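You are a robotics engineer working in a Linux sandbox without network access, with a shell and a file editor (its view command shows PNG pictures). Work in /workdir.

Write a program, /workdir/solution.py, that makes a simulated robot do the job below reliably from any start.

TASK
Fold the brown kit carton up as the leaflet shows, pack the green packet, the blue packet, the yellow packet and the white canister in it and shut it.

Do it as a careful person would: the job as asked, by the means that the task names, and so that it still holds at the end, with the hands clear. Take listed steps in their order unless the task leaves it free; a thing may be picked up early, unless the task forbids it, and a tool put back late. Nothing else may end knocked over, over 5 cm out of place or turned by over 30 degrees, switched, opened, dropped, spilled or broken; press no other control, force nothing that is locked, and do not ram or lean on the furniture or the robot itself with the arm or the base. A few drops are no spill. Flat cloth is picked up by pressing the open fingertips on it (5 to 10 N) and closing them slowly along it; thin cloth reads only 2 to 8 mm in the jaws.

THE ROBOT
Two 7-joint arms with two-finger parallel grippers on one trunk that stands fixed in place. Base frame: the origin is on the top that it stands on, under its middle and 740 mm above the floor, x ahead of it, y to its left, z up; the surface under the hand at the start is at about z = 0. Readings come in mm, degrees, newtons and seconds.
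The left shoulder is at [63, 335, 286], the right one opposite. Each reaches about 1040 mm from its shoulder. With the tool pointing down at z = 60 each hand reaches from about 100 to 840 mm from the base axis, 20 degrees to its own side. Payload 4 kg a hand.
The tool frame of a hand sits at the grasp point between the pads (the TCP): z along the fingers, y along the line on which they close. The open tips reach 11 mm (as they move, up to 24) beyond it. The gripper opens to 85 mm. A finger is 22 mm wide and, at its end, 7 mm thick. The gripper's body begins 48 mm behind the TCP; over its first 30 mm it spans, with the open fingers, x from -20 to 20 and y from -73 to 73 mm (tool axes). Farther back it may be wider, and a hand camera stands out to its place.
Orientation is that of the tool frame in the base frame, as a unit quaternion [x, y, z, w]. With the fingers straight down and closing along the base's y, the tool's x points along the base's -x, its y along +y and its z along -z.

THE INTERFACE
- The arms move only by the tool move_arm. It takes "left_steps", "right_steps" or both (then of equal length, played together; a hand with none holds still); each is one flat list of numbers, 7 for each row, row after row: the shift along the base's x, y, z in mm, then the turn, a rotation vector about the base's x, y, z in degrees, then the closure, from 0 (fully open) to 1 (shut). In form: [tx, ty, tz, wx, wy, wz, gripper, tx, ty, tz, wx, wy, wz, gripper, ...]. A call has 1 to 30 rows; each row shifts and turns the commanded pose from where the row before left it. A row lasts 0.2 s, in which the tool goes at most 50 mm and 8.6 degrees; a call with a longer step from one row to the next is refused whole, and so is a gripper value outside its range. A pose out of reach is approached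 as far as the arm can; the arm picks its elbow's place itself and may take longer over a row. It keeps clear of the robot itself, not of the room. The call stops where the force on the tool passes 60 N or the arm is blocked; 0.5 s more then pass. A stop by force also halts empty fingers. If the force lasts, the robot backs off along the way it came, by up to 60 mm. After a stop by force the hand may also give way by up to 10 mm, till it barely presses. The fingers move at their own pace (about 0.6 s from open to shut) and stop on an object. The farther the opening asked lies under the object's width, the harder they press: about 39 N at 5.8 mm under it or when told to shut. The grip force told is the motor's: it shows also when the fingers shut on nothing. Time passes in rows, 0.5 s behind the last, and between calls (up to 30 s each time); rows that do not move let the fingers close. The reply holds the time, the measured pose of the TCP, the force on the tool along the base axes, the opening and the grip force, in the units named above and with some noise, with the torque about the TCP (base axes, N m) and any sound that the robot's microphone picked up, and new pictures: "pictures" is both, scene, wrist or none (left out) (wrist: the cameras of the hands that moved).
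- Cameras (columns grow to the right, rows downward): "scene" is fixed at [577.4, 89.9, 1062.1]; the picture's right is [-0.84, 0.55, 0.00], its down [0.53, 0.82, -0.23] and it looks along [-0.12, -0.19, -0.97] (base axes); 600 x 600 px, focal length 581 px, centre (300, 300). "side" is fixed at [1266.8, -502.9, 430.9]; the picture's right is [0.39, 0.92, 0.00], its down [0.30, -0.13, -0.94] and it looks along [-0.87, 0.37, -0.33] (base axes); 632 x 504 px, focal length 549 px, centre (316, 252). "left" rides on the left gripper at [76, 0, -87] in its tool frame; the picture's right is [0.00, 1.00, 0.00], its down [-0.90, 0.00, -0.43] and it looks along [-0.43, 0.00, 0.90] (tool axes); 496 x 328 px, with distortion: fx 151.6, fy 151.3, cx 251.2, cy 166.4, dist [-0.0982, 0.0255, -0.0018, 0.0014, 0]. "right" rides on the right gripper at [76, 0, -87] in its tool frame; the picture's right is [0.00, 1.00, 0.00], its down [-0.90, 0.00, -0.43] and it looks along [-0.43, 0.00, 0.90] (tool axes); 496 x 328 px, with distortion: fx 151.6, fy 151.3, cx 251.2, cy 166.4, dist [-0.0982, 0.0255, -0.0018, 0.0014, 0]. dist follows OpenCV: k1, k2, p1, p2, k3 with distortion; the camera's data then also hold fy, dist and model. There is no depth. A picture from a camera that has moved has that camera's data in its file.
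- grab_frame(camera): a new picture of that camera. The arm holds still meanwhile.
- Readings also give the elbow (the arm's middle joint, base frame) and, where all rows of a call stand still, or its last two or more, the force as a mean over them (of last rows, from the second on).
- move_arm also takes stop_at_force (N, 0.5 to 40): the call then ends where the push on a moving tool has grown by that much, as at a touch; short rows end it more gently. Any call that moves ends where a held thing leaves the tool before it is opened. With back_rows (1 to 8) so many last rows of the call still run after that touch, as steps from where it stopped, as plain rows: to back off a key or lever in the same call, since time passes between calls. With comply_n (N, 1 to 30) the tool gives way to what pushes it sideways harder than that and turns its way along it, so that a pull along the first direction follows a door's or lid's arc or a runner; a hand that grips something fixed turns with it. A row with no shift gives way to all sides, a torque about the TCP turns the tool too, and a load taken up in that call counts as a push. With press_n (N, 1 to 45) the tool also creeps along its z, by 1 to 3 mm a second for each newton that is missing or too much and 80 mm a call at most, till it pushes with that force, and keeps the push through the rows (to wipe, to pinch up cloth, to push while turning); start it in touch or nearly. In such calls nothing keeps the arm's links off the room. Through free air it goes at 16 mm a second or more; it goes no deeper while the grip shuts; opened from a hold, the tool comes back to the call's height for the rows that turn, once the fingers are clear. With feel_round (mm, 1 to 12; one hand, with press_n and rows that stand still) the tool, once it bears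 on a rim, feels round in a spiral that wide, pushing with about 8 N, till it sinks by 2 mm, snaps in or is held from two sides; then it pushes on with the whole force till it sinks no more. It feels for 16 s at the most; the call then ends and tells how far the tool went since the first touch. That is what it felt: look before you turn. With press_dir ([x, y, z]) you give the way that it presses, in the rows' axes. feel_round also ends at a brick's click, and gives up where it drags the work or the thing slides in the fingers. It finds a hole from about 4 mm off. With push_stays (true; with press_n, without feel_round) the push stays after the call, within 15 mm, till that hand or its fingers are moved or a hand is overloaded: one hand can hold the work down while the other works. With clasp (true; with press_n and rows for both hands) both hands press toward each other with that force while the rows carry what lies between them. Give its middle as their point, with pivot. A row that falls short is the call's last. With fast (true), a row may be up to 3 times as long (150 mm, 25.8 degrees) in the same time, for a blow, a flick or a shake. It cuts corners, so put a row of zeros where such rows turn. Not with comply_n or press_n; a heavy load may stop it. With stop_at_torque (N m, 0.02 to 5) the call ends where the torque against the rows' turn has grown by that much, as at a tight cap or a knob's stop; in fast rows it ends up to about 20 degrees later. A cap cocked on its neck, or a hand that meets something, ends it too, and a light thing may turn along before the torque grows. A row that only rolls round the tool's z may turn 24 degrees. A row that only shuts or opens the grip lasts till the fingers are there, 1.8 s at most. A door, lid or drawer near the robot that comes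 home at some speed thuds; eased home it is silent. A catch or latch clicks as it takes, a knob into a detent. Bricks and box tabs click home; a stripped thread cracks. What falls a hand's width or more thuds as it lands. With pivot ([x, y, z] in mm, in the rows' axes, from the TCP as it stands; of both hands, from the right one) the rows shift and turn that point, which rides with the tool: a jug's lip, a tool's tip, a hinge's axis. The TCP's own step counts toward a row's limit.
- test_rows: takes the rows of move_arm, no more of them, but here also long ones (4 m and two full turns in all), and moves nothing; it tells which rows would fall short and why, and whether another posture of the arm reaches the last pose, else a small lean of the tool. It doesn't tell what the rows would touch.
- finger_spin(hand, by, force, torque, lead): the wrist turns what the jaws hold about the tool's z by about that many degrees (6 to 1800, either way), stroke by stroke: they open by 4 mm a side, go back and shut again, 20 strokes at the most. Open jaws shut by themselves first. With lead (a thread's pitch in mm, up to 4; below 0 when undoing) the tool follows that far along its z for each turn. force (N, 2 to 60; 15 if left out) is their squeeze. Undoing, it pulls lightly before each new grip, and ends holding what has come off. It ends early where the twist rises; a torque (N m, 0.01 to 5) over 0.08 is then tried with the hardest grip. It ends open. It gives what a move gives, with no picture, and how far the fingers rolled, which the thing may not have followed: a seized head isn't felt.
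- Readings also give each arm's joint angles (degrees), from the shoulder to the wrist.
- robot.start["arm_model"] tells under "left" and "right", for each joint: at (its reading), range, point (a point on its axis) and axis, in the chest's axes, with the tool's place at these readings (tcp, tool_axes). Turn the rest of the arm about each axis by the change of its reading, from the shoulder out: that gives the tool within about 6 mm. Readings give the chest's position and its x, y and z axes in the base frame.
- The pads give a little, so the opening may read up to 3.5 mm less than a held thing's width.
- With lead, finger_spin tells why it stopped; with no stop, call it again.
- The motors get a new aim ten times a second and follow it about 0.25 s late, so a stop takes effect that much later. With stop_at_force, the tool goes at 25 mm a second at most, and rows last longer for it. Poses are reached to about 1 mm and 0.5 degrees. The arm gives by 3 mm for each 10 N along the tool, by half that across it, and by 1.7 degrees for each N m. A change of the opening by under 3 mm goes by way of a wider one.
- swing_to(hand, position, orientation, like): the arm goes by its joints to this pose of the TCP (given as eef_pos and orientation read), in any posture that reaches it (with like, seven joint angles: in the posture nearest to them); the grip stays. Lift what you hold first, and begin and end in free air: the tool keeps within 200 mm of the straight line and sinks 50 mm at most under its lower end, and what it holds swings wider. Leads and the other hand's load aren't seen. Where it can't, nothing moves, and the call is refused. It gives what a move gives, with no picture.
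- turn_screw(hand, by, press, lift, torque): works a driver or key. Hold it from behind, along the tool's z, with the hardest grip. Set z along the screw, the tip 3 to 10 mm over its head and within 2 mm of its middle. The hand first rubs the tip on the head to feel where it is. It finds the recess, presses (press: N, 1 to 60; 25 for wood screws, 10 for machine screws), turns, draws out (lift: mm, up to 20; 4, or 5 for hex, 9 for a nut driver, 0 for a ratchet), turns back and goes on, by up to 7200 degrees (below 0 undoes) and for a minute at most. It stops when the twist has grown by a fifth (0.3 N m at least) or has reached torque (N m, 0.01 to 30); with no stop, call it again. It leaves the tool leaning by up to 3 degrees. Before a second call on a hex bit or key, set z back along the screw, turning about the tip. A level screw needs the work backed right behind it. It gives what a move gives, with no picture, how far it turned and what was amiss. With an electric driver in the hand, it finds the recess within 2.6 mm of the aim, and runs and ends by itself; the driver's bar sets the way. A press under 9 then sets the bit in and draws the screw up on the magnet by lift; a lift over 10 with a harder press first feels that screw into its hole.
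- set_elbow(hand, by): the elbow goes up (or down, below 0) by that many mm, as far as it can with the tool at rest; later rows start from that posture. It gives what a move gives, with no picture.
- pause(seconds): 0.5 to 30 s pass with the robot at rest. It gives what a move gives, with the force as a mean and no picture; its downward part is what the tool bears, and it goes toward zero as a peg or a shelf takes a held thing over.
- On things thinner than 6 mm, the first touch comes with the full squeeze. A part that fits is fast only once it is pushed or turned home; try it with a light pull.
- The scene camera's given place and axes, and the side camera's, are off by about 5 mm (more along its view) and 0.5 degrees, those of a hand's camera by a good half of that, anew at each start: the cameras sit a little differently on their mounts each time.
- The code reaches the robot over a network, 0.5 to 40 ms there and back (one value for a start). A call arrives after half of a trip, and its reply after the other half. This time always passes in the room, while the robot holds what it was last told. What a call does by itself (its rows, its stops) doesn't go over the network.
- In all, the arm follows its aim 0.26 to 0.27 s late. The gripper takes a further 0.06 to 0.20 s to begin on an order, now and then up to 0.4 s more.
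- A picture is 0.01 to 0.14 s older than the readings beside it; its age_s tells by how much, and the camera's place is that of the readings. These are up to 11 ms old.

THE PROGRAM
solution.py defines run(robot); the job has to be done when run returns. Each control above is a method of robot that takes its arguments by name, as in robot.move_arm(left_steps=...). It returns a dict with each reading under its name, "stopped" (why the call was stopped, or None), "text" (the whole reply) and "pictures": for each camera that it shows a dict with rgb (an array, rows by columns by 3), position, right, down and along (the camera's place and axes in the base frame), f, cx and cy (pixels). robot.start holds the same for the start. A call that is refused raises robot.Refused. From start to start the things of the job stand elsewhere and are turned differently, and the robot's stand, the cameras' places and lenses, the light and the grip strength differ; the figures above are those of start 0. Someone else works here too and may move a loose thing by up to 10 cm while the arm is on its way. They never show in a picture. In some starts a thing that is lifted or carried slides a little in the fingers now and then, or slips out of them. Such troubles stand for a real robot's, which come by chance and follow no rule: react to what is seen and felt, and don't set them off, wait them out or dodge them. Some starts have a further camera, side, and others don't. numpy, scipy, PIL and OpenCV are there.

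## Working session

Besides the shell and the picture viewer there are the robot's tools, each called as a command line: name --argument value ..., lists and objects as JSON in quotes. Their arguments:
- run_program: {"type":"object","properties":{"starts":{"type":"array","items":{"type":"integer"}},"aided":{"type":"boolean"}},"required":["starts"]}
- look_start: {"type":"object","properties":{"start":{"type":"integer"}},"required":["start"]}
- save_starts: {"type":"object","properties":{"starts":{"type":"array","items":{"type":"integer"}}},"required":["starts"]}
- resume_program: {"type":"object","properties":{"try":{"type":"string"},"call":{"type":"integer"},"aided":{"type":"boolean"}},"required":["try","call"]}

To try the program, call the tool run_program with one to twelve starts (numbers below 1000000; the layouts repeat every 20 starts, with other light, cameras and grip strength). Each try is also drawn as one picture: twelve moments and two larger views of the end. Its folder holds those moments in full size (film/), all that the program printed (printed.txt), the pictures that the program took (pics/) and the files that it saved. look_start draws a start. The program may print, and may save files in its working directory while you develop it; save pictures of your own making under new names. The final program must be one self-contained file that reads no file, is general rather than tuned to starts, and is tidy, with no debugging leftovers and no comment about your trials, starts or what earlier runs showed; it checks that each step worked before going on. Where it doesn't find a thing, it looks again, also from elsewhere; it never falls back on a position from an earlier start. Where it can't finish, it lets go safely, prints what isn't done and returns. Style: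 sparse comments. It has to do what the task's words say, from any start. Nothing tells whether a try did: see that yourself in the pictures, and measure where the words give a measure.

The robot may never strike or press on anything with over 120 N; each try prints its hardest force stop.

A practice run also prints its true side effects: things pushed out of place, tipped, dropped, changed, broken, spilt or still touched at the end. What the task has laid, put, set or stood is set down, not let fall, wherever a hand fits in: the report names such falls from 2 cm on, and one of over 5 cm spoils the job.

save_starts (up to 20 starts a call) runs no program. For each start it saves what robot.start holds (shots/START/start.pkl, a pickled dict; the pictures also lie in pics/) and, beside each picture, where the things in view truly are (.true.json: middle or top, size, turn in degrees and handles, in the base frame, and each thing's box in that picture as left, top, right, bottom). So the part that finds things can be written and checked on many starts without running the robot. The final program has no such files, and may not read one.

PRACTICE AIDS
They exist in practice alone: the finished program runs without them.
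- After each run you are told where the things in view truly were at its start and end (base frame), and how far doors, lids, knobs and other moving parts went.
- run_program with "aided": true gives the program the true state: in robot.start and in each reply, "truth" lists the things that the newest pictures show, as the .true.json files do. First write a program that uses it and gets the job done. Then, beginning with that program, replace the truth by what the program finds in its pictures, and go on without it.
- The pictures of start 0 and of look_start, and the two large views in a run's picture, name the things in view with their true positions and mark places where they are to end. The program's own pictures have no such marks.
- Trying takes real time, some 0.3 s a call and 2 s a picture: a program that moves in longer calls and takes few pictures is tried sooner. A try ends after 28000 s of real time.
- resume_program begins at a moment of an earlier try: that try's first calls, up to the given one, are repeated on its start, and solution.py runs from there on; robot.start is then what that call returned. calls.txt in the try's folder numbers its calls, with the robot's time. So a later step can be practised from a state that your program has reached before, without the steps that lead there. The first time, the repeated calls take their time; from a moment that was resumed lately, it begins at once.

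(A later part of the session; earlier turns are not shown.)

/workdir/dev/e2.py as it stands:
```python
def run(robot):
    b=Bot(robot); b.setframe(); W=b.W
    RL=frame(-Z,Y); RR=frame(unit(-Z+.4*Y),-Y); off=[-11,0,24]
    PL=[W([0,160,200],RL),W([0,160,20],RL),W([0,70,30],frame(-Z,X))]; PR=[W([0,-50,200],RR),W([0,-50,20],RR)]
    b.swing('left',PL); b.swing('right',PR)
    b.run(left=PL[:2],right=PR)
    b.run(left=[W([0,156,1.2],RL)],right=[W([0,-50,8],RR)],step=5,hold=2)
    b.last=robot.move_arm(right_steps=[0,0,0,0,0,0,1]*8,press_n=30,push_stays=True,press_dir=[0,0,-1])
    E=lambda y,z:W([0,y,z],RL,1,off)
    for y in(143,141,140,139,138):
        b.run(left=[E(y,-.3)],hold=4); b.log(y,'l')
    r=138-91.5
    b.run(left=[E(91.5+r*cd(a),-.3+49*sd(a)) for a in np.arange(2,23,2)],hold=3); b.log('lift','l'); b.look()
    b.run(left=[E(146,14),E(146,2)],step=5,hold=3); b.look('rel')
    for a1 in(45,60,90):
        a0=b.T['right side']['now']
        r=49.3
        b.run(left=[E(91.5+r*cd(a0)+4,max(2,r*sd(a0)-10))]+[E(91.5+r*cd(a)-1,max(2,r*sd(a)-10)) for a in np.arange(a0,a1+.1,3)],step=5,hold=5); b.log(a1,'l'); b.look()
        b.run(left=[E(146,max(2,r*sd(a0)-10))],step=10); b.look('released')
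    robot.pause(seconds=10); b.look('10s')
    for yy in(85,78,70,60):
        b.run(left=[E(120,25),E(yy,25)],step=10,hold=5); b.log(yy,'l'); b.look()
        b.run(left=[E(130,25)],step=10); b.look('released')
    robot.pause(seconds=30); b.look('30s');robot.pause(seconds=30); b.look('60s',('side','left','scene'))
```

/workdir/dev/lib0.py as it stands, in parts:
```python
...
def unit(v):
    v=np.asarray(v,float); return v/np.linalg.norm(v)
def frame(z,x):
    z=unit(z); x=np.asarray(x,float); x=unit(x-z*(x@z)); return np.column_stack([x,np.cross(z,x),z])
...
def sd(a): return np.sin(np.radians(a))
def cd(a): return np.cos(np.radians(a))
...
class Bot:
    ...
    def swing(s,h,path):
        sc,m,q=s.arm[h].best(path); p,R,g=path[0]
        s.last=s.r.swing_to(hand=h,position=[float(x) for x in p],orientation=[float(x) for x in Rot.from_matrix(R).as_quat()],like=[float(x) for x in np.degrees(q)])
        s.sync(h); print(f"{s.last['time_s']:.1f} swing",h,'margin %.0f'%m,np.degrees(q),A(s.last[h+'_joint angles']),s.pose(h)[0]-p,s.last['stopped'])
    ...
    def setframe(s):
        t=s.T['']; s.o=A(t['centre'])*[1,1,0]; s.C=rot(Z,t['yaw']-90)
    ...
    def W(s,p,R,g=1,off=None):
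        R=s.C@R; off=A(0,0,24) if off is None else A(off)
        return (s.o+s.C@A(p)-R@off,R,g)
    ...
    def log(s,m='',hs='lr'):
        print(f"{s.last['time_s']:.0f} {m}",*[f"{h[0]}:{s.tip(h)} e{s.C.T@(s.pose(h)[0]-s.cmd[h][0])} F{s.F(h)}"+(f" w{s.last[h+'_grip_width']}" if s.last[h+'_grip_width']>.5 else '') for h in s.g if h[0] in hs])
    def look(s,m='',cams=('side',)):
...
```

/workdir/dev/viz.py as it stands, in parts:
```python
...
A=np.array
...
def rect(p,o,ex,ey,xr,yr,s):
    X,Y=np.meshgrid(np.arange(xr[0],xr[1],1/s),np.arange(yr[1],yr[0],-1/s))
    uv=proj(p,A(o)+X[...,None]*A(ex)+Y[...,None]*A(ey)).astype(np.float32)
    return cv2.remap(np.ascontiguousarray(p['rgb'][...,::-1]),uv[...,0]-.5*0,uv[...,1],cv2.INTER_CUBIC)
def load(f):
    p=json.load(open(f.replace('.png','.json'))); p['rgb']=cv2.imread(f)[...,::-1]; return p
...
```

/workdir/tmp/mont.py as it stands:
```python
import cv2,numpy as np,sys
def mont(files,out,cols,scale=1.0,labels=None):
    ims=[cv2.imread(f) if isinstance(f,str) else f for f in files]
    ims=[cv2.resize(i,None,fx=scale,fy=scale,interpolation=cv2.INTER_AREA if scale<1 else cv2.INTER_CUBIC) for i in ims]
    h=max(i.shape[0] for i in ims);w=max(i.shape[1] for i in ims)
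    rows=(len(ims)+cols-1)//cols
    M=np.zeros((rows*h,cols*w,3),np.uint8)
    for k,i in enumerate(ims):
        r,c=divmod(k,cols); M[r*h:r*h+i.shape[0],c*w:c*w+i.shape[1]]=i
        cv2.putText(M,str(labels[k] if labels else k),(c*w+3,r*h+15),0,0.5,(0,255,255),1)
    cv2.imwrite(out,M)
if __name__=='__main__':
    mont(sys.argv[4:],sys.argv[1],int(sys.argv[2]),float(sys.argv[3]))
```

run_program --starts '[12]' --aided true

```text
start 12: the program ran to its end; ended at 164 s after 51 calls; force stops 0; side effects: kit carton is still touched; picture: runs/009_start12/film.png
truly, at the start (base frame, mm): brown kit carton middle [335.0, -37.0, 2.0], turned 104.0 degrees; green packet middle [568.0, -134.0, 9.0], turned 37.0 degrees; brown kit carton inside top [333.0, -37.0, 3.0], turned 104.0 degrees; blue packet middle [621.0, -289.0, 9.0], turned 44.0 degrees; yellow packet middle [241.0, 208.0, 9.0], turned 68.0 degrees; white canister middle [179.0, 245.0, 9.0], turned -37.0 degrees; brown kit carton right front ear middle [401.0, 100.0, 2.0], turned to -0.0 degrees (shut 90.0, open 0.0); brown kit carton inner wall middle [482.0, 1.0, 2.0], turned to -0.0 degrees (shut 90.0, open 0.0); brown kit carton wall top middle [455.0, -6.0, 2.0], turned to -0.0 degrees (shut 90.0, open 0.0); brown kit carton front wall middle [428.0, -13.0, 2.0], turned to -0.0 degrees (shut 90.0, open 0.0); brown kit carton right side middle [306.0, 76.0, 2.0], turned to 0.0 degrees (shut 90.0, open 0.0); brown kit carton left side middle [364.0, -149.0, 2.0], turned to 0.0 degrees (shut 90.0, open 0.0); brown kit carton left front ear middle [458.0, -125.0, 2.0], turned to -0.0 degrees (shut 90.0, open 0.0); brown kit carton left back ear middle [271.0, -173.0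, 2.0], turned to 0.0 degrees (shut 90.0, open 0.0); brown kit carton right back ear middle [214.0, 52.0, 2.0], turned to 0.0 degrees (shut 90.0, open 0.0); brown kit carton back wall middle [242.0, -61.0, 2.0], turned to -0.0 degrees (shut 90.0, open 0.0)
truly, at the end (base frame, mm): brown kit carton middle [336.0, -36.0, 2.0], turned 105.0 degrees; green packet middle [568.0, -134.0, 9.0], turned 37.0 degrees; brown kit carton inside top [334.0, -37.0, 3.0], turned 105.0 degrees; blue packet middle [621.0, -289.0, 9.0], turned 44.0 degrees; yellow packet middle [241.0, 208.0, 9.0], turned 68.0 degrees; white canister middle [179.0, 245.0, 9.0], turned -37.0 degrees; brown kit carton right side middle [307.0, 76.0, 2.0], turned to 1.1 degrees (shut 90.0, open 0.0); brown kit carton left side middle [365.0, -149.0, 2.0], turned to 0.2 degrees (shut 90.0, open 0.0); brown kit carton right back ear middle [214.0, 52.0, 2.0], turned to 0.0 degrees (shut 90.0, open 0.0); brown kit carton right front ear middle [401.0, 101.0, 2.0], turned to -0.0 degrees (shut 90.0, open 0.0); brown kit carton left back ear middle [272.0, -172.0, 2.0], turned to 0.2 degrees (shut 90.0, open 0.0); brown kit carton left front ear middle [459.0, -124.0, 2.0], turned to 0.0 degrees (shut 90.0, open 0.0); brown kit carton front wall middle [429.0, -12.0, 2.0], turned to 0.0 degrees (shut 90.0, open 0.0); brown kit carton back wall middle [243.0, -60.0, 2.0], turned to 0.1 degrees (shut 90.0, open 0.0); brown kit carton wall top middle [456.0, -5.0, 2.0], turned to -0.0 degrees (shut 90.0, open 0.0); brown kit carton inner wall middle [483.0, 2.0, 2.0], turned to -0.0 degrees (shut 90.0, open 0.0)
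truly, parts that move: brown kit carton right front ear turns from 90 (shut) to 0 (open) degrees: -0 at the start, -0 to -0 on the way, -0 at the end; brown kit carton inner wall turns from 90 (shut) to 0 (open) degrees: -0 at the start, -0 to -0 on the way, -0 at the end; brown kit carton wall top turns from 90 (shut) to 0 (open) degrees: -0 at the start, -0 to -0 on the way, -0 at the end; brown kit carton front wall turns from 90 (shut) to 0 (open) degrees: -0 at the start, -0 to -0 on the way, 0 at the end; brown kit carton right side turns from 90 (shut) to 0 (open) degrees: 0 at the start, 0 to 1.3 on the way, 1.1 at the end; brown kit carton left side turns from 90 (shut) to 0 (open) degrees: 0 at the start, 0 to 0.2 on the way, 0.2 at the end; brown kit carton left front ear turns from 90 (shut) to 0 (open) degrees: -0 at the start, -0 to -0 on the way, 0 at the end; brown kit carton left back ear turns from 90 (shut) to 0 (open) degrees: 0 at the start, 0 to 0.2 on the way, 0.2 at the end
15.4 swing left margin 15 [  41.6    7.2    0.   115.5    0.    57.3 -145.6] [  39.7    7.5   -2.3  115.2    0.6   57.5 -146.2] [ 0.6 -0.  -0.3] None
27.5 swing right margin 19 [ 21.2  12.1   0.  114.5 -27.2  53.7 -80.9] [ 19.8  12.3  -1.5 114.2 -26.8  54.  -81.3] [-0.3 -0.1  0.5] None
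34 143 l:[ -0.9 153.5  -0.2] e[-0.9 -0.4  0.1] F[1.1 0.1 1.3]
36 141 l:[ -1.1 152.    0. ] e[-1.   0.1  0.3] F[-1.  -0.9 -0.2]
38 140 l:[ -0.8 151.7   0.1] e[-0.7  0.8  0.4] F[-1.   1.4  0.3]
39 139 l:[ -0.8 151.7   0.1] e[-0.7  1.7  0.4] F[-0.2  3.8 -0.1]
41 138 l:[ -0.8 151.7   0.1] e[-0.8  2.6  0.4] F[0.  4.7 1.4]
44 lift l:[ -1.2 145.4  18.7] e[-1.1 -0.1  0.6] F[-0.1  0.2  0.9]
LOOK  [0. 0. 2.] 104.0 0 
LOOK rel [0. 0. 2.] 104.0 0 
52 45 l:[ -1.3 136.8  25.3] e[-1.2  0.5  0.4] F[-0.1  0.2  0. ]
LOOK  [0. 0. 2.] 104.0 0 
LOOK released [0. 0. 2.] 104.0 0 
60 60 l:[ -1.1 126.1  33.4] e[-1.1  0.1  0.7] F[0.5 0.7 0.4]
LOOK  [0. 0. 2.] 104.0 0 
LOOK released [0. 0. 2.] 104.0 0 
70 90 l:[ -1.1 101.6  40.5] e[-1.   0.2  1.2] F[ 0.4  1.1 -0.8]
LOOK  [0.2 1.  2. ] 104.0 0 rs=1
LOOK released [0.2 1.  2. ] 104.0 0 rs=1
LOOK 10s [0.2 1.  2. ] 104.0 0 rs=1
86 85 l:[-1.  96.2 25.6] e[-0.9  0.3  0.6] F[-0.   0.8  1.4]
LOOK  [1.2 0.7 2. ] 104.0 0 rs=1
LOOK released [1.2 0.7 2. ] 104.0 0 rs=1
90 78 l:[-1.2 89.  25.8] e[-1.2  0.1  0.8] F[ 0.5  0.7 -0.4]
LOOK  [1.2 0.7 2. ] 104.0 0 rs=1
LOOK released [1.2 0.7 2. ] 104.0 0 rs=1
95 70 l:[-1.5 80.5 25.7] e[-1.4 -0.4  0.7] F[ 0.2 -0.   0.4]
LOOK  [1.2 0.7 2. ] 104.0 0 rs=1
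LOOK released [1.2 0.7 2. ] 104.0 0 rs=1
100 60 l:[-1.  70.3 25.9] e[-1.  -0.6  0.9] F[0.8 0.6 1. ]
LOOK  [1.2 0.7 2. ] 104.0 0 rs=1
LOOK released [1.2 0.7 2. ] 104.0 0 rs=1
LOOK 30s [1.2 0.7 2. ] 104.0 0 rs=1
LOOK 60s [1.2 0.7 2. ] 105.0 0 rs=1
```

```bash
cd /workdir; python3 - <<'E'
s=open('dev/e2.py').read()
s=s.replace("(143,141,140,139,138)","(143,134)").replace("r=138-91.5","r=134-91.5").replace("E(91.5+r*cd(a),-.3+49*sd(a))","E(91.5+49.3*cd(a)-7,-.3+49*sd(a))").replace("E(91.5+r*cd(a)-1,","E(91.5+r*cd(a)-5*cd(a),")
open('dev/e2.py','w').write(s)
E
cat dev/lib0.py dev/kin.py dev/e2.py > solution.py
```

```text
(no output)
```

run_program --starts '[12]' --aided true

```text
start 12: the program ran to its end; ended at 155 s after 47 calls; force stops 0; side effects: kit carton is still touched; picture: runs/010_start12/film.png
truly, at the start (base frame, mm): brown kit carton middle [335.0, -37.0, 2.0], turned 104.0 degrees; green packet middle [568.0, -134.0, 9.0], turned 37.0 degrees; brown kit carton inside top [333.0, -37.0, 3.0], turned 104.0 degrees; blue packet middle [621.0, -289.0, 9.0], turned 44.0 degrees; yellow packet middle [241.0, 208.0, 9.0], turned 68.0 degrees; white canister middle [179.0, 245.0, 9.0], turned -37.0 degrees; brown kit carton right front ear middle [401.0, 100.0, 2.0], turned to -0.0 degrees (shut 90.0, open 0.0); brown kit carton inner wall middle [482.0, 1.0, 2.0], turned to -0.0 degrees (shut 90.0, open 0.0); brown kit carton wall top middle [455.0, -6.0, 2.0], turned to -0.0 degrees (shut 90.0, open 0.0); brown kit carton front wall middle [428.0, -13.0, 2.0], turned to -0.0 degrees (shut 90.0, open 0.0); brown kit carton right side middle [306.0, 76.0, 2.0], turned to 0.0 degrees (shut 90.0, open 0.0); brown kit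 carton left side middle [364.0, -149.0, 2.0], turned to 0.0 degrees (shut 90.0, open 0.0); brown kit carton left front ear middle [458.0, -125.0, 2.0], turned to -0.0 degrees (shut 90.0, open 0.0); brown kit carton left back ear middle [271.0, -173.0, 2.0], turned to 0.0 degrees (shut 90.0, open 0.0); brown kit carton right back ear middle [214.0, 52.0, 2.0], turned to 0.0 degrees (shut 90.0, open 0.0); brown kit carton back wall middle [242.0, -61.0, 2.0], turned to -0.0 degrees (shut 90.0, open 0.0)
truly, at the end (base frame, mm): brown kit carton middle [336.0, -37.0, 2.0], turned 105.0 degrees; green packet middle [568.0, -134.0, 9.0], turned 37.0 degrees; brown kit carton inside top [334.0, -38.0, 3.0], turned 105.0 degrees; blue packet middle [621.0, -289.0, 9.0], turned 44.0 degrees; yellow packet middle [241.0, 208.0, 9.0], turned 68.0 degrees; white canister middle [179.0, 245.0, 9.0], turned -37.0 degrees; brown kit carton right side middle [310.0, 57.0, 25.0], turned to 76.0 degrees (shut 90.0, open 0.0); brown kit carton left side middle [366.0, -149.0, 2.0], turned to 0.2 degrees (shut 90.0, open 0.0); brown kit carton right front ear middle [404.0, 83.0, 25.0], turned to -0.7 degrees (shut 90.0, open 0.0); brown kit carton right back ear middle [218.0, 32.0, 25.0], turned to -0.7 degrees (shut 90.0, open 0.0); brown kit carton left back ear middle [273.0, -174.0, 2.0], turned to 0.2 degrees (shut 90.0, open 0.0); brown kit carton front wall middle [429.0, -12.0, 2.0], turned to 0.0 degrees (shut 90.0, open 0.0); brown kit carton left front ear middle [460.0, -124.0, 2.0], turned to 0.0 degrees (shut 90.0, open 0.0); brown kit carton back wall middle [243.0, -62.0, 2.0], turned to 0.1 degrees (shut 90.0, open 0.0); brown kit carton wall top middle [456.0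, -5.0, 2.0], turned to -0.0 degrees (shut 90.0, open 0.0); brown kit carton inner wall middle [482.0, 2.0, 2.0], turned to -0.0 degrees (shut 90.0, open 0.0)
truly, parts that move: brown kit carton right front ear turns from 90 (shut) to 0 (open) degrees: -0 at the start, -10.3 to -0 on the way, -0.7 at the end; brown kit carton inner wall turns from 90 (shut) to 0 (open) degrees: -0 at the start, -0 to -0 on the way, -0 at the end; brown kit carton wall top turns from 90 (shut) to 0 (open) degrees: -0 at the start, -0 to -0 on the way, -0 at the end; brown kit carton front wall turns from 90 (shut) to 0 (open) degrees: -0 at the start, -0 to -0 on the way, 0 at the end; brown kit carton right side turns from 90 (shut) to 0 (open) degrees: 0 at the start, 0 to 139.6 on the way, 76 at the end; brown kit carton left side turns from 90 (shut) to 0 (open) degrees: 0 at the start, 0 to 0.2 on the way, 0.2 at the end; brown kit carton left front ear turns from 90 (shut) to 0 (open) degrees: -0 at the start, -0 to -0 on the way, 0 at the end; brown kit carton left back ear turns from 90 (shut) to 0 (open) degrees: 0 at the start, 0 to 0.2 on the way, 0.2 at the end
15.4 swing left margin 15 [  41.6    7.2    0.   115.5    0.    57.3 -145.6] [  40.2    7.5   -1.7  115.3    0.4   57.5 -146.1] [ 0.3 -0.2 -0.3] None
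27.4 swing right margin 19 [ 21.2  12.1   0.  114.5 -27.2  53.7 -80.9] [ 19.4  12.2  -2.  114.6 -26.7  53.5 -80.9] [-0.1 -0.7 -0.4] None
34 143 l:[ -0.5 153.5   0.1] e[-0.6 -0.5  0.4] F[-0.1  0.5 -0.4]
36 134 l:[ -0.7 151.5   0.2] e[-0.8  6.2  0.5] F[1.8 9.1 2.8]
40 lift l:[ -1.7 148.3  16.9] e[-1.7  6.7 -1.2] F[ 0.8  9.4 -1.4]
LOOK  [0. 0. 2.] 105.0 0 rs=19
LOOK rel [0. 0. 2.] 105.0 0 rs=4
47 45 l:[ -1.5 144.9  22.9] e[-1.4  9.4 -0.7] F[ 0.6 15.7  4.3]
LOOK  [-0.2 -1.   1. ] 105.0 0 rs=28
LOOK released [-0.2 -1.   2. ] 105.0 0 rs=11
54 60 l:[ -0.4 128.9  33.2] e[-0.4  3.7  0.8] F[-1.1  6.4  3.3]
LOOK  [-0.2 -1.   1. ] 105.0 0 rs=58
LOOK released [-0.2 -1.   2. ] 105.0 0 rs=28
62 90 l:[  0.1 105.8  39.6] e[0.  1.6 0.3] F[0.4 4.3 1.5]
LOOK  [-0.2 -1.   2. ] 105.0 0 rs=87
LOOK released [-0.2 -1.   2. ] 105.0 0 rs=44
LOOK 10s [-0.2 -1.   2. ] 105.0 0 rs=44
78 85 l:[ 0.3 99.3 25.8] e[0.3 3.2 0.8] F[0.7 6.2 1.8]
LOOK  [-0.2 -1.   2. ] 105.0 0 rs=99
LOOK released [-0.2 -1.   2. ] 105.0 0 rs=51
82 78 l:[-0.6 91.7 24.6] e[-0.6  2.6 -0.4] F[ 1.1  5.3 -0.4]
LOOK  [-0.2 -1.   2. ] 105.0 0 rs=117
LOOK released [-0.2 -1.   2. ] 105.0 0 rs=61
87 70 l:[-0.9 83.1 24.8] e[-0.9  2.  -0.2] F[-0.4  4.5  0.2]
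LOOK  [-0.2 -1.   2. ] 105.0 0 rs=131
LOOK released [-0.2 -1.   2. ] 105.0 0 rs=69
92 60 l:[-1.  75.7 25.4] e[-1.   4.5  0.4] F[0.1 8.6 3.8]
LOOK  [-0.2 -1.   1. ] 105.0 0 rbe=-10 rfe=-10 rs=140
LOOK released [-0.2 -1.   2. ] 105.0 0 rbe=-1 rfe=-1 rs=76
LOOK 30s [ 1.  -0.2  2. ] 105.0 0 rbe=-1 rfe=-1 rs=76
LOOK 60s [ 1.  -0.2  2. ] 105.0 0 rbe=-1 rfe=-1 rs=76
```

```bash
cd /workdir; python3 - <<'E'
import sys,glob; sys.path[:0]=['dev','tmp']
from viz import *
from mont import mont
ims=[]
for s in range(20):
    d=pickle.load(open(f'shots/{s}/start.pkl','rb')); p=d['pictures']['scene']
    xr=(-800,600); yr=(-250,900); k=.25
    im=rect(p,[0,0,0],[0,-1,0],[1,0,0],(-600,800),yr,k)
    f=lambda x,y:(int((-y+600)*k),int((900-x)*k))
    for c in((0,0),(60,330),(60,-330)): cv2.circle(im,f(*c),11,(0,0,255),1)
    cv2.drawMarker(im,f(400,0),(0,255,0),0,10)
    T={}
    for g in glob.glob(f'shots/{s}/pics/*.true.json'):
        for t in json.load(open(g))['things']: T[t['name']]=t
    if 'carton leaflet' in T:
        t=T['carton leaflet']; b=cv2.boxPoints((t['centre'][:2],t['size'][:2],t['yaw'])); cv2.polylines(im,[A([f(*q) for q in b])],True,(255,0,255),1)
    ims.append(im)
mont(ims,'tmp/m.png',5)
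E
```

```text
(no output)
```

View /workdir/tmp/m.png

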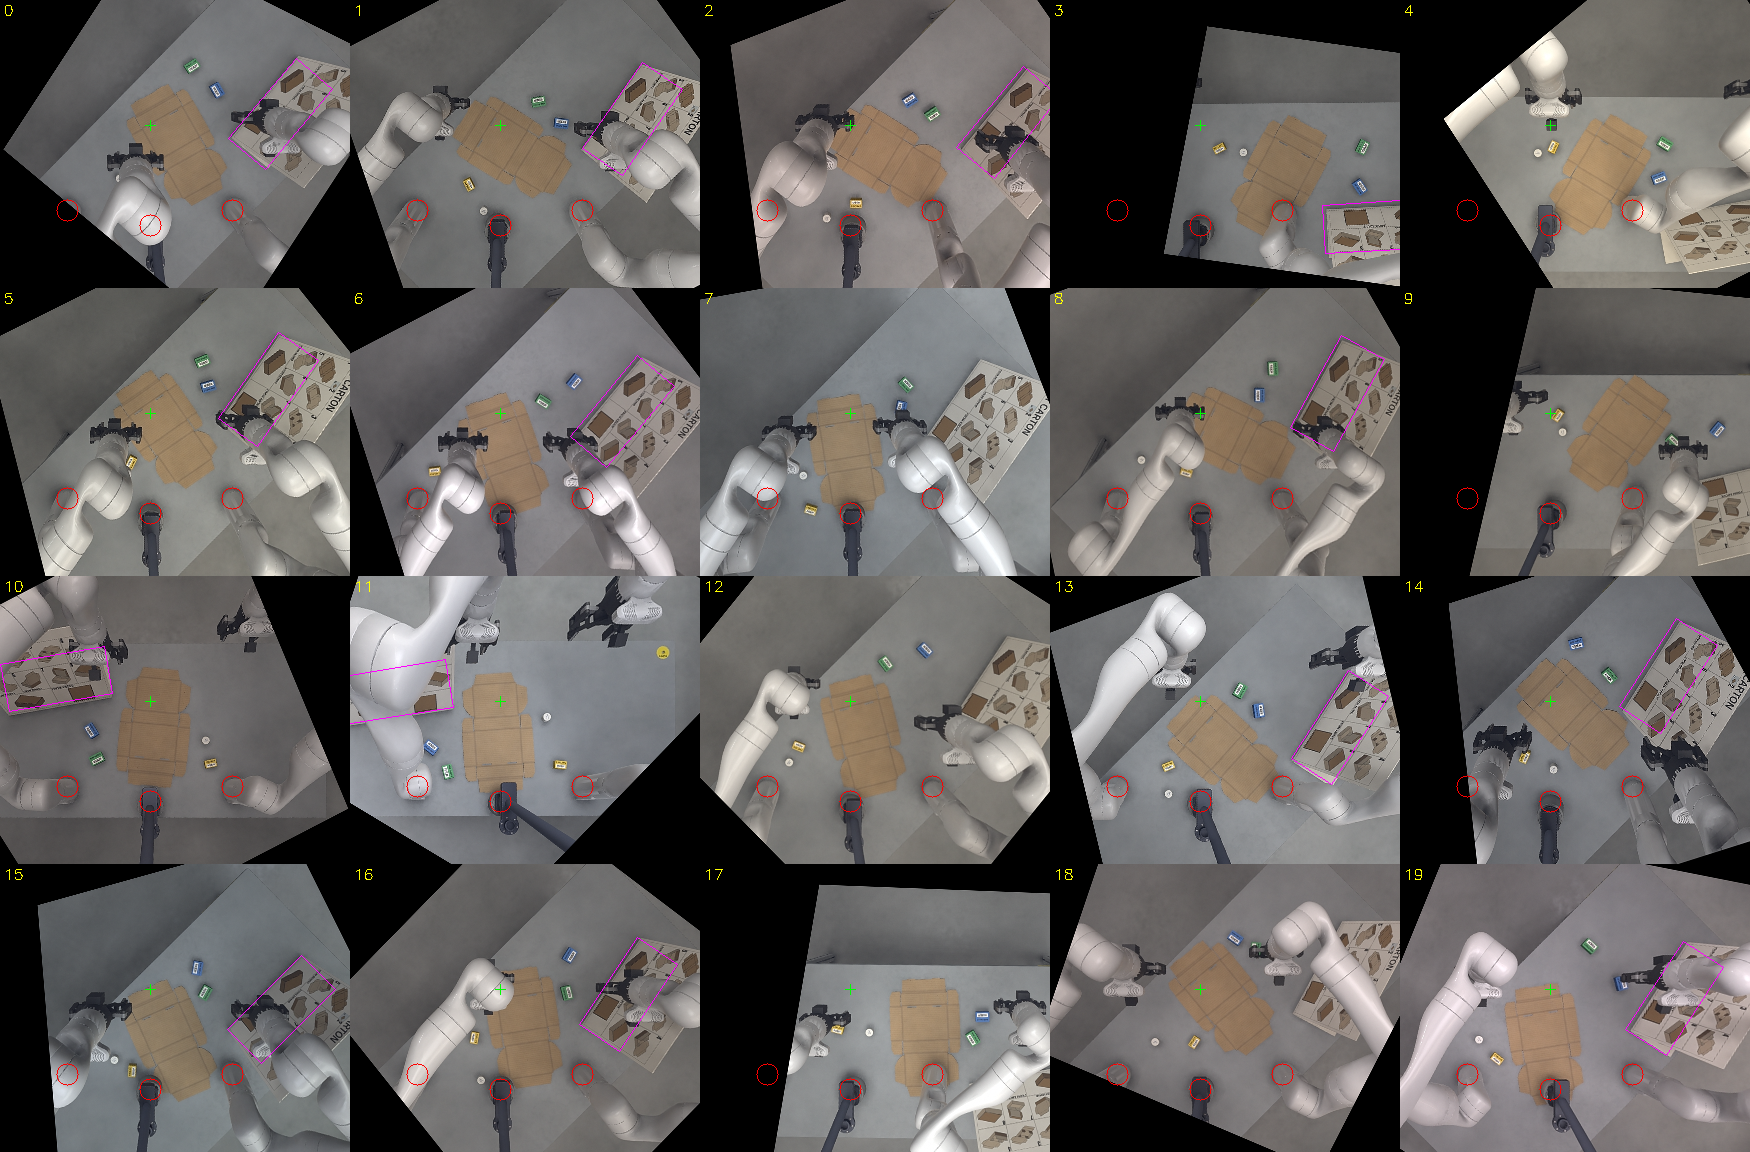

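```bash
cd /workdir; cat > dev/prim.py <<'E'
T=3.1; HZ=1.6
def lean(u,a,x=None):
    u=unit(u); return frame(-Z*cd(a)-u*sd(a),u if x is None else x)
LOW=[11,0,24]; FRONT=[-11,0,24]
def hold_path(b,p,u,a=20,depth=10):
    R=lean(u,a); p=A(p[0],p[1],0); return [b.W(p+Z*z,R,1,LOW) for z in(100,12,T,T-depth)]
def crack_path(b,hinge,u,r,rise=21,pre=7):
    R=lean(u,0); E=lambda d,z:b.W(A(hinge[0],hinge[1],0)+u*d+Z*z,R,1,FRONT)
    down=[E(r+5,70),E(r+5,8),E(r+5,3),E(r+4,-.5),E(r,-.5),E(r-pre,-.5),E(r-pre,-.5)]
    up=[E(np.sqrt(r*r-z*z)-pre,z-.5) for z in np.linspace(0,rise,9)[1:]]
    return down+up,E
def fold_path(E,r,a0,a1,h=25,pre=5):
    m=r*sd(a0)-1
    p=[E(r+5,r*sd(a0)+8),E(r+5,1),E(r*cd(a0)-pre,1)]
    p+=[E(r*cd(a)-pre*cd(a),r*sd(a)-m) for a in np.arange(a0+4,62,5)]
    z0=r*sd(60)-m
    for a in np.arange(70,a1+9.9,10):
        a=min(a,a1); z=min(z0,z0+(h-z0)*(a-60)/40) if a<100 else h
        if a<=90: d=r*cd(a)+1.5-2
        else:
            rr=min((z-HZ)/sd(a),r-10); z=HZ+rr*sd(a)-1.5*cd(a); d=rr*cd(a)+1.5*sd(a)-2*sd(a); z+=1.2*cd(a)
        p.append(E(d,z))
    return p
def fold(b,h,hinge,u,r,a1,name,dwell=0,hgt=25):
    P,E=crack_path(b,hinge,u,r,rise=r*.43)
    b.run(**{h:P},hold=2); b.log('crack '+name,h[0])
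    F=fold_path(E,r,8,a1,hgt)
    b.run(**{h:F},hold=2+dwell); b.log('fold',h[0])
    p,R,g=F[-1]
    b.run(**{h:[(p+b.C@(u*8+Z*20),R,g),E(r*.5,55) if a1<150 else E(0,55),E(r*.5,75)]},step=15)
def ear_path(b,sx,sy,side=74,a1=155):
    s=A(0,sy*cd(side),sd(side)); n=A(0,-sy*sd(side),cd(side)); ex=X*sx; o=A(sx*68.3,sy*91.5,HZ); R=frame(-s,-n)
    def c(a,gap=0,up=15):
        e=cd(a)*ex+sd(a)*n; m=-sd(a)*ex+cd(a)*n
        return b.W(o+40*e-(1.5+gap+11*abs(m@n)+7*abs(m@ex))*m+s*up,R)
    return [c(0,8,80),c(0,8)]+[c(a) for a in np.linspace(0,a1,14)]+[c(a1-12,0,25),c(a1-15,0,80)]
def sides_ears(b):
    H={1:'left',-1:'right'}
    hp={s:hold_path(b,(0,45*s),Y*s) for s in H}
    up=lambda w,z=130:(A(w[0][0],w[0][1],z+24),w[1],w[2])
    for s in H:
        P,E=crack_path(b,(0,91.5*s),Y*s,49.2)
        b.swing(H[s],[up(P[0],180)]+P[:2]+hp[s]+ear_path(b,1,s)[::4]+ear_path(b,-1,s)[::4])
    b.run(right=hp[-1],hold=2); b.log('hold','r')
    fold(b,'left',(0,91.5),Y,49.2,138,'+side'); b.look()
    b.run(left=hp[1],hold=2); b.run(right=hp[-1][1::-1])
    fold(b,'right',(0,-91.5),-Y,49.2,138,'-side',dwell=25); b.look()
    for sx in(1,-1): b.run(right=ear_path(b,sx,-1))
    b.look()
    b.run(right=hp[-1],hold=2); b.run(left=hp[1][1::-1])
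    for sx in(1,-1): b.run(left=ear_path(b,sx,1))
    b.run(right=hp[-1][1::-1])
    b.look('',('side','scene'))
E
cat > dev/e3.py <<'E'
def run(robot):
    b=Bot(robot); b.setframe(); sides_ears(b)
E
cat dev/lib0.py dev/kin.py dev/prim.py dev/e3.py > solution.py
```

```text
(no output)
```

run_program --starts '[12]' --aided true

```text
start 12: the program ran to its end; ended at 90 s after 24 calls; force stops 0; side effects: none; picture: runs/011_start12/film.png
truly, at the start (base frame, mm): brown kit carton middle [335.0, -37.0, 2.0], turned 104.0 degrees; green packet middle [568.0, -134.0, 9.0], turned 37.0 degrees; brown kit carton inside top [333.0, -37.0, 3.0], turned 104.0 degrees; blue packet middle [621.0, -289.0, 9.0], turned 44.0 degrees; yellow packet middle [241.0, 208.0, 9.0], turned 68.0 degrees; white canister middle [179.0, 245.0, 9.0], turned -37.0 degrees; brown kit carton right front ear middle [401.0, 100.0, 2.0], turned to -0.0 degrees (shut 90.0, open 0.0); brown kit carton inner wall middle [482.0, 1.0, 2.0], turned to -0.0 degrees (shut 90.0, open 0.0); brown kit carton wall top middle [455.0, -6.0, 2.0], turned to -0.0 degrees (shut 90.0, open 0.0); brown kit carton front wall middle [428.0, -13.0, 2.0], turned to -0.0 degrees (shut 90.0, open 0.0); brown kit carton right side middle [306.0, 76.0, 2.0], turned to 0.0 degrees (shut 90.0, open 0.0); brown kit carton left side middle [364.0, -149.0, 2.0], turned to 0.0 degrees (shut 90.0, open 0.0); brown kit carton left front ear middle [458.0, -125.0, 2.0], turned to -0.0 degrees (shut 90.0, open 0.0); brown kit carton left back ear middle [271.0, -173.0, 2.0], turned to 0.0 degrees (shut 90.0, open 0.0); brown kit carton right back ear middle [214.0, 52.0, 2.0], turned to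 0.0 degrees (shut 90.0, open 0.0); brown kit carton back wall middle [242.0, -61.0, 2.0], turned to -0.0 degrees (shut 90.0, open 0.0)
truly, at the end (base frame, mm): brown kit carton middle [335.0, -37.0, 2.0], turned 105.0 degrees; green packet middle [568.0, -134.0, 9.0], turned 37.0 degrees; brown kit carton inside top [333.0, -38.0, 3.0], turned 105.0 degrees; blue packet middle [621.0, -289.0, 9.0], turned 44.0 degrees; yellow packet middle [241.0, 208.0, 9.0], turned 68.0 degrees; white canister middle [179.0, 245.0, 9.0], turned -37.0 degrees; brown kit carton right back ear middle [216.0, 39.0, 22.0], turned to -1.1 degrees (shut 90.0, open 0.0); brown kit carton left side middle [361.0, -135.0, 24.0], turned to 66.9 degrees (shut 90.0, open 0.0); brown kit carton left front ear middle [427.0, -91.0, 35.0], turned to 75.3 degrees (shut 90.0, open 0.0); brown kit carton left back ear middle [281.0, -131.0, 34.0], turned to 72.8 degrees (shut 90.0, open 0.0); brown kit carton right side middle [309.0, 63.0, 23.0], turned to 59.5 degrees (shut 90.0, open 0.0); brown kit carton right lid wing middle [124.0, 16.0, 2.0], turned to 0.0 degrees (shut 90.0, open 0.0); brown kit carton back wall middle [242.0, -62.0, 2.0], turned to 0.1 degrees (shut 90.0, open 0.0); brown kit carton front wall middle [428.0, -13.0, 2.0], turned to 0.0 degrees (shut 90.0, open 0.0); brown kit carton right front ear middle [389.0, 59.0, 37.0], turned to 72.9 degrees (shut 90.0, open 0.0); brown kit carton wall top middle [455.0, -6.0, 2.0], turned to -0.0 degrees (shut 90.0, open 0.0)
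truly, parts that move: brown kit carton right front ear turns from 90 (shut) to 0 (open) degrees: -0 at the start, -2.2 to 73.1 on the way, 72.9 at the end; brown kit carton inner wall turns from 90 (shut) to 0 (open) degrees: -0 at the start, -0 to -0 on the way, -0 at the end; brown kit carton wall top turns from 90 (shut) to 0 (open) degrees: -0 at the start, -0 to -0 on the way, -0 at the end; brown kit carton front wall turns from 90 (shut) to 0 (open) degrees: -0 at the start, -0 to -0 on the way, 0 at the end; brown kit carton right side turns from 90 (shut) to 0 (open) degrees: 0 at the start, 0 to 135.7 on the way, 59.5 at the end; brown kit carton left side turns from 90 (shut) to 0 (open) degrees: 0 at the start, 0 to 136.6 on the way, 66.9 at the end; brown kit carton left front ear turns from 90 (shut) to 0 (open) degrees: -0 at the start, -4.3 to 76.2 on the way, 75.3 at the end; brown kit carton left back ear turns from 90 (shut) to 0 (open) degrees: 0 at the start, -4.3 to 73.4 on the way, 72.8 at the end
15.4 swing left margin -1 [  41.9    9.3    0.   117.4    0.    53.4 -145.9] [  41.9    9.3    0.   117.2    0.    53.7 -145.8] [-0.3  0.3  0.5] None
28.6 swing right margin -1 [  24.    12.1    0.   113.6    0.    54.3 -100. ] [ 24.2  12.1   0.2 113.6   0.   54.2 -99.7] [0.3 0.1 0.2] None
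31 hold r:[ -0.5 -34.3   6.2] e[-0.5  0.3  9.3] F[-3.3 -0.5 24.9]
36 crack +side l:[ -0.8 147.1  18.2] e[-0.8  6.8 -2.5] F[ 1.3 11.3 -0.4]
41 fold l:[-0.2 80.  23.9] e[-0.3  3.8 -1.3] F[-0.4  7.6  2.5]
LOOK  [-0.2 -1.   2. ] 105.0 0 rbe=-1 rfe=-1 rs=70
51 crack -side r:[  -1.2 -147.3   19.8] e[-1.2 -7.1 -0.9] F[  0.8 -14.2   1.2]
62 fold r:[ -1.3 -79.2  24.7] e[-1.3 -2.9 -0.5] F[ 0.2 -5.8  1.9]
LOOK  [0. 0. 2.] 105.0 0 lbe=-1 lfe=-1 ls=79 rbe=-1 rfe=-1 rs=70
LOOK  [0. 0. 2.] 105.0 0 lbe=73 lfe=75 ls=67 rbe=-1 rfe=-1 rs=70
  ! ['left hand out of reach, approached as far as the arm can: row 4 (row 4: joint 4 at its end (1 is at the shoulder); short by 11.0 mm and 0.0 degrees)']
  STOP None
LOOK  [0. 0. 2.] 105.0 0 lbe=73 lfe=75 ls=67 rbe=-1 rfe=73 rs=60
```

```bash
cd /workdir; cat > dev/e3.py <<'E'
def run(robot):
    b=Bot(robot); b.setframe()
    hp=hold_path(b,(0,45),Y)
    up=lambda w,z=130:(A(w[0][0],w[0][1],z+24),w[1],w[2])
    P,E=crack_path(b,(0,-91.5),-Y,49.2)
    b.swing('left',[up(hp[0],180)]+hp); b.swing('right',[up(P[0],180)]+P[:2])
    b.run(left=hp,hold=2)
    b.run(right=P,hold=2)
    F=fold_path(E,49.2,8,120); b.run(right=F,hold=2); b.look('in')
    for t in(0,3,6,12,30,30):
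        b.run(right=[F[-1]],step=10)
        if t: b.last=robot.pause(seconds=t)
        b.log('t%d'%t,'r'); b.run(right=[E(30,25)],step=15); b.look('out')
    robot.pause(seconds=30); b.look('30s later')
    b.run(right=[E(30,80),E(-40,80),E(-40,25)])
    for d in(-5,0):
        b.run(right=[E(d-22,25)],step=10,hold=4); b.log('rev','r'); b.look('in')
        b.run(right=[E(-40,25)],step=15); b.look('out')
    b.run(right=[E(-40,100)]); b.run(left=hp[1::-1])
    hp=hold_path(b,(-170,40),unit(Y+X)); b.run(left=hp,hold=2)
    fold(b,'right',(-195,-87),-Y,39,178,'wing',dwell=3,hgt=20); b.look('',('side','scene'))
    P,E=crack_path(b,(-195,-87),-Y,39)
    b.run(right=[E(20,60),E(20,20)]); F=fold_path(E,39,8,178,20)[-11:]; b.run(right=F,hold=3); b.log('',"r"); b.look('in',('side','right'))
    robot.pause(seconds=15); b.run(right=[E(-10,70),E(20,80)],step=15); b.look('out',('side','scene'))
E
cat dev/lib0.py dev/kin.py dev/prim.py dev/e3.py > solution.py
```

```text
(no output)
```

run_program --starts '[18]' --aided true

```text
start 18: the program ran to its end; ended at 218 s after 56 calls; force stops 0; side effects: kit carton lid is still touched; picture: runs/012_start18/film.png
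truly, at the start (base frame, mm): brown kit carton middle [407.0, -48.0, 2.0], turned 129.0 degrees; green packet middle [557.0, -217.0, 9.0], turned 176.0 degrees; brown kit carton inside top [405.0, -49.0, 3.0], turned 129.0 degrees; blue packet middle [603.0, -136.0, 9.0], turned -126.0 degrees; yellow packet middle [189.0, 29.0, 9.0], turned -33.0 degrees; white canister middle [191.0, 183.0, 9.0], turned 89.0 degrees; brown kit carton left back ear middle [405.0, -198.0, 2.0], turned to 0.0 degrees (shut 90.0, open 0.0); brown kit carton left side middle [480.0, -138.0, 2.0], turned to 0.0 degrees (shut 90.0, open 0.0); brown kit carton left lid wing middle [325.0, -249.0, 2.0], turned to 0.0 degrees (shut 90.0, open 0.0); brown kit carton right front ear middle [410.0, 104.0, 2.0], turned to -0.0 degrees (shut 90.0, open 0.0); brown kit carton left front ear middle [555.0, -77.0, 2.0], turned to -0.0 degrees (shut 90.0, open 0.0); brown kit carton back wall middle [332.0, -108.0, 2.0], turned to -0.0 degrees (shut 90.0, open 0.0); brown kit carton inner wall middle [525.0, 48.0, 2.0], turned to -0.0 degrees (shut 90.0, open 0.0); brown kit carton wall top middle [503.0, 30.0, 2.0], turned to -0.0 degrees (shut 90.0, open 0.0); brown kit carton front wall middle [482.0, 13.0, 2.0], turned to -0.0 degrees (shut 90.0, open 0.0); brown kit carton right side middle [334.0, 43.0, 2.0], turned to 0.0 degrees (shut 90.0, open 0.0)
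truly, at the end (base frame, mm): brown kit carton middle [406.0, -46.0, 2.0], turned 129.0 degrees; green packet middle [557.0, -217.0, 9.0], turned 176.0 degrees; brown kit carton inside top [404.0, -47.0, 3.0], turned 129.0 degrees; blue packet middle [603.0, -136.0, 9.0], turned -126.0 degrees; yellow packet middle [189.0, 29.0, 9.0], turned -33.0 degrees; white canister middle [191.0, 183.0, 9.0], turned 89.0 degrees; brown kit carton lid middle [260.0, -165.0, 1.0], turned to 0.1 degrees (shut 90.0, open 0.0); brown kit carton right lid wing middle [192.0, -85.0, 2.0], turned to 0.2 degrees (shut 90.0, open 0.0); brown kit carton back wall middle [331.0, -107.0, 2.0], turned to -0.1 degrees (shut 90.0, open 0.0); brown kit carton left lid wing middle [310.0, -231.0, 19.0], turned to 103.5 degrees (shut 90.0, open 0.0); brown kit carton lid flap middle [193.0, -219.0, 2.0], turned to 0.1 degrees (shut 90.0, open 0.0); brown kit carton right back ear middle [258.0, -17.0, 2.0], turned to 0.1 degrees (shut 90.0, open 0.0); brown kit carton left back ear middle [394.0, -184.0, 25.0], turned to 0.0 degrees (shut 90.0, open 0.0); brown kit carton right side middle [332.0, 44.0, 2.0], turned to 0.1 degrees (shut 90.0, open 0.0); brown kit carton left side middle [468.0, -123.0, 25.0], turned to 71.9 degrees (shut 90.0, open 0.0); brown kit carton front wall middle [480.0, 15.0, 2.0], turned to 0.0 degrees (shut 90.0, open 0.0)
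truly, parts that move: brown kit carton left back ear turns from 90 (shut) to 0 (open) degrees: 0 at the start, 0 to 0 on the way, 0 at the end; brown kit carton left side turns from 90 (shut) to 0 (open) degrees: 0 at the start, 0 to 121.8 on the way, 71.9 at the end; brown kit carton left lid wing turns from 90 (shut) to 0 (open) degrees: 0 at the start, 0 to 172 on the way, 103.5 at the end; brown kit carton right front ear turns from 90 (shut) to 0 (open) degrees: -0 at the start, -0 to -0 on the way, 0 at the end; brown kit carton left front ear turns from 90 (shut) to 0 (open) degrees: -0 at the start, -0 to -0 on the way, 0 at the end; brown kit carton back wall turns from 90 (shut) to 0 (open) degrees: -0 at the start, -0.1 to 0.1 on the way, -0.1 at the end; brown kit carton inner wall turns from 90 (shut) to 0 (open) degrees: -0 at the start, -0 to -0 on the way, -0 at the end; brown kit carton wall top turns from 90 (shut) to 0 (open) degrees: -0 at the start, -0 to -0 on the way, -0 at the end
15.1 swing left margin 23 [  84.    20.6   50.   113.3  -33.8   37.6 -143.2] [  82.6   20.    47.8  113.4  -32.2   36.8 -144.5] [-0.3  0.3 -0.2] None
26.5 swing right margin 44 [ 19.6  27.6   0.   89.9   0.   62.5 -70.6] [ 18.6  27.6  -1.4  90.    0.7  62.4 -71. ] [-0.3 -0.  -0.1] None
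LOOK in [0. 0. 2.] 129.0 0 ls=115
39 t0 r:[  0.3 -92.1  25.8] e[ 0.3 -3.4  0.6] F[ 2.8 -4.2  0.4]
LOOK out [0. 0. 2.] 129.0 0 ls=60
46 t3 r:[ -1.1 -91.1  25.3] e[-1.  -2.4  0.1] F[-0.1 -4.7  0.3]
LOOK out [0. 0. 2.] 129.0 0 ls=67
55 t6 r:[ -0.3 -90.4  25.5] e[-0.3 -1.7  0.4] F[-0.5 -4.1 -0.2]
LOOK out [0. 0. 2.] 129.0 0 ls=70
70 t12 r:[ -0.7 -89.6  24.6] e[-0.6 -0.9 -0.5] F[ 0.8 -3.8  0.9]
LOOK out [0. 0. 2.] 129.0 0 ls=72
104 t30 r:[ -1.6 -90.4  25.5] e[-1.5 -1.8  0.4] F[-0.3 -2.9  0.1]
LOOK out [0. 0. 2.] 129.0 0 ls=72
137 t30 r:[ -0.3 -93.4  25.5] e[-0.2 -4.7  0.4] F[-0.2 -2.8  0.4]
LOOK out [-0.6 -0.8  2. ] 129.0 0 ls=72
LOOK 30s later [-0.6 -0.8  2. ] 129.0 0 ls=72
172 rev r:[  0.8 -77.   24.3] e[ 0.8 -1.5 -0.7] F[ 0.9 -0.5  0.1]
LOOK in [-0.6 -0.8  2. ] 129.0 0 ls=72
LOOK out [-0.6 -0.8  2. ] 129.0 0 ls=72
175 rev r:[  0.3 -83.1  25.3] e[ 0.4 -2.6  0.3] F[-0.4  0.2 -0.9]
LOOK in [-0.6 -0.8  2. ] 129.0 0 ls=72
LOOK out [-0.6 -0.8  2. ] 129.0 0 ls=72
187 crack wing r:[-195.8 -133.7   16.4] e[-0.7 -7.1  0.1] F[ -3.6 -12.   -0.2]
193 fold r:[-193.3  -69.4    6.3] e[ 1.8 -0.4  3.4] F[ 0.3 -1.8  5.4]
LOOK  [0.5 2.2 2. ] 129.0 0 llw=92 ls=72
200  r:[-195.2  -70.1    6.1] e[-0.1 -1.1  3.2] F[-1.6 -1.9  8.4]
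LOOK in [0.5 2.2 2. ] 129.0 0 llw=172 ls=72
LOOK out [0.5 2.2 2. ] 129.0 0 llw=104 ls=72
```

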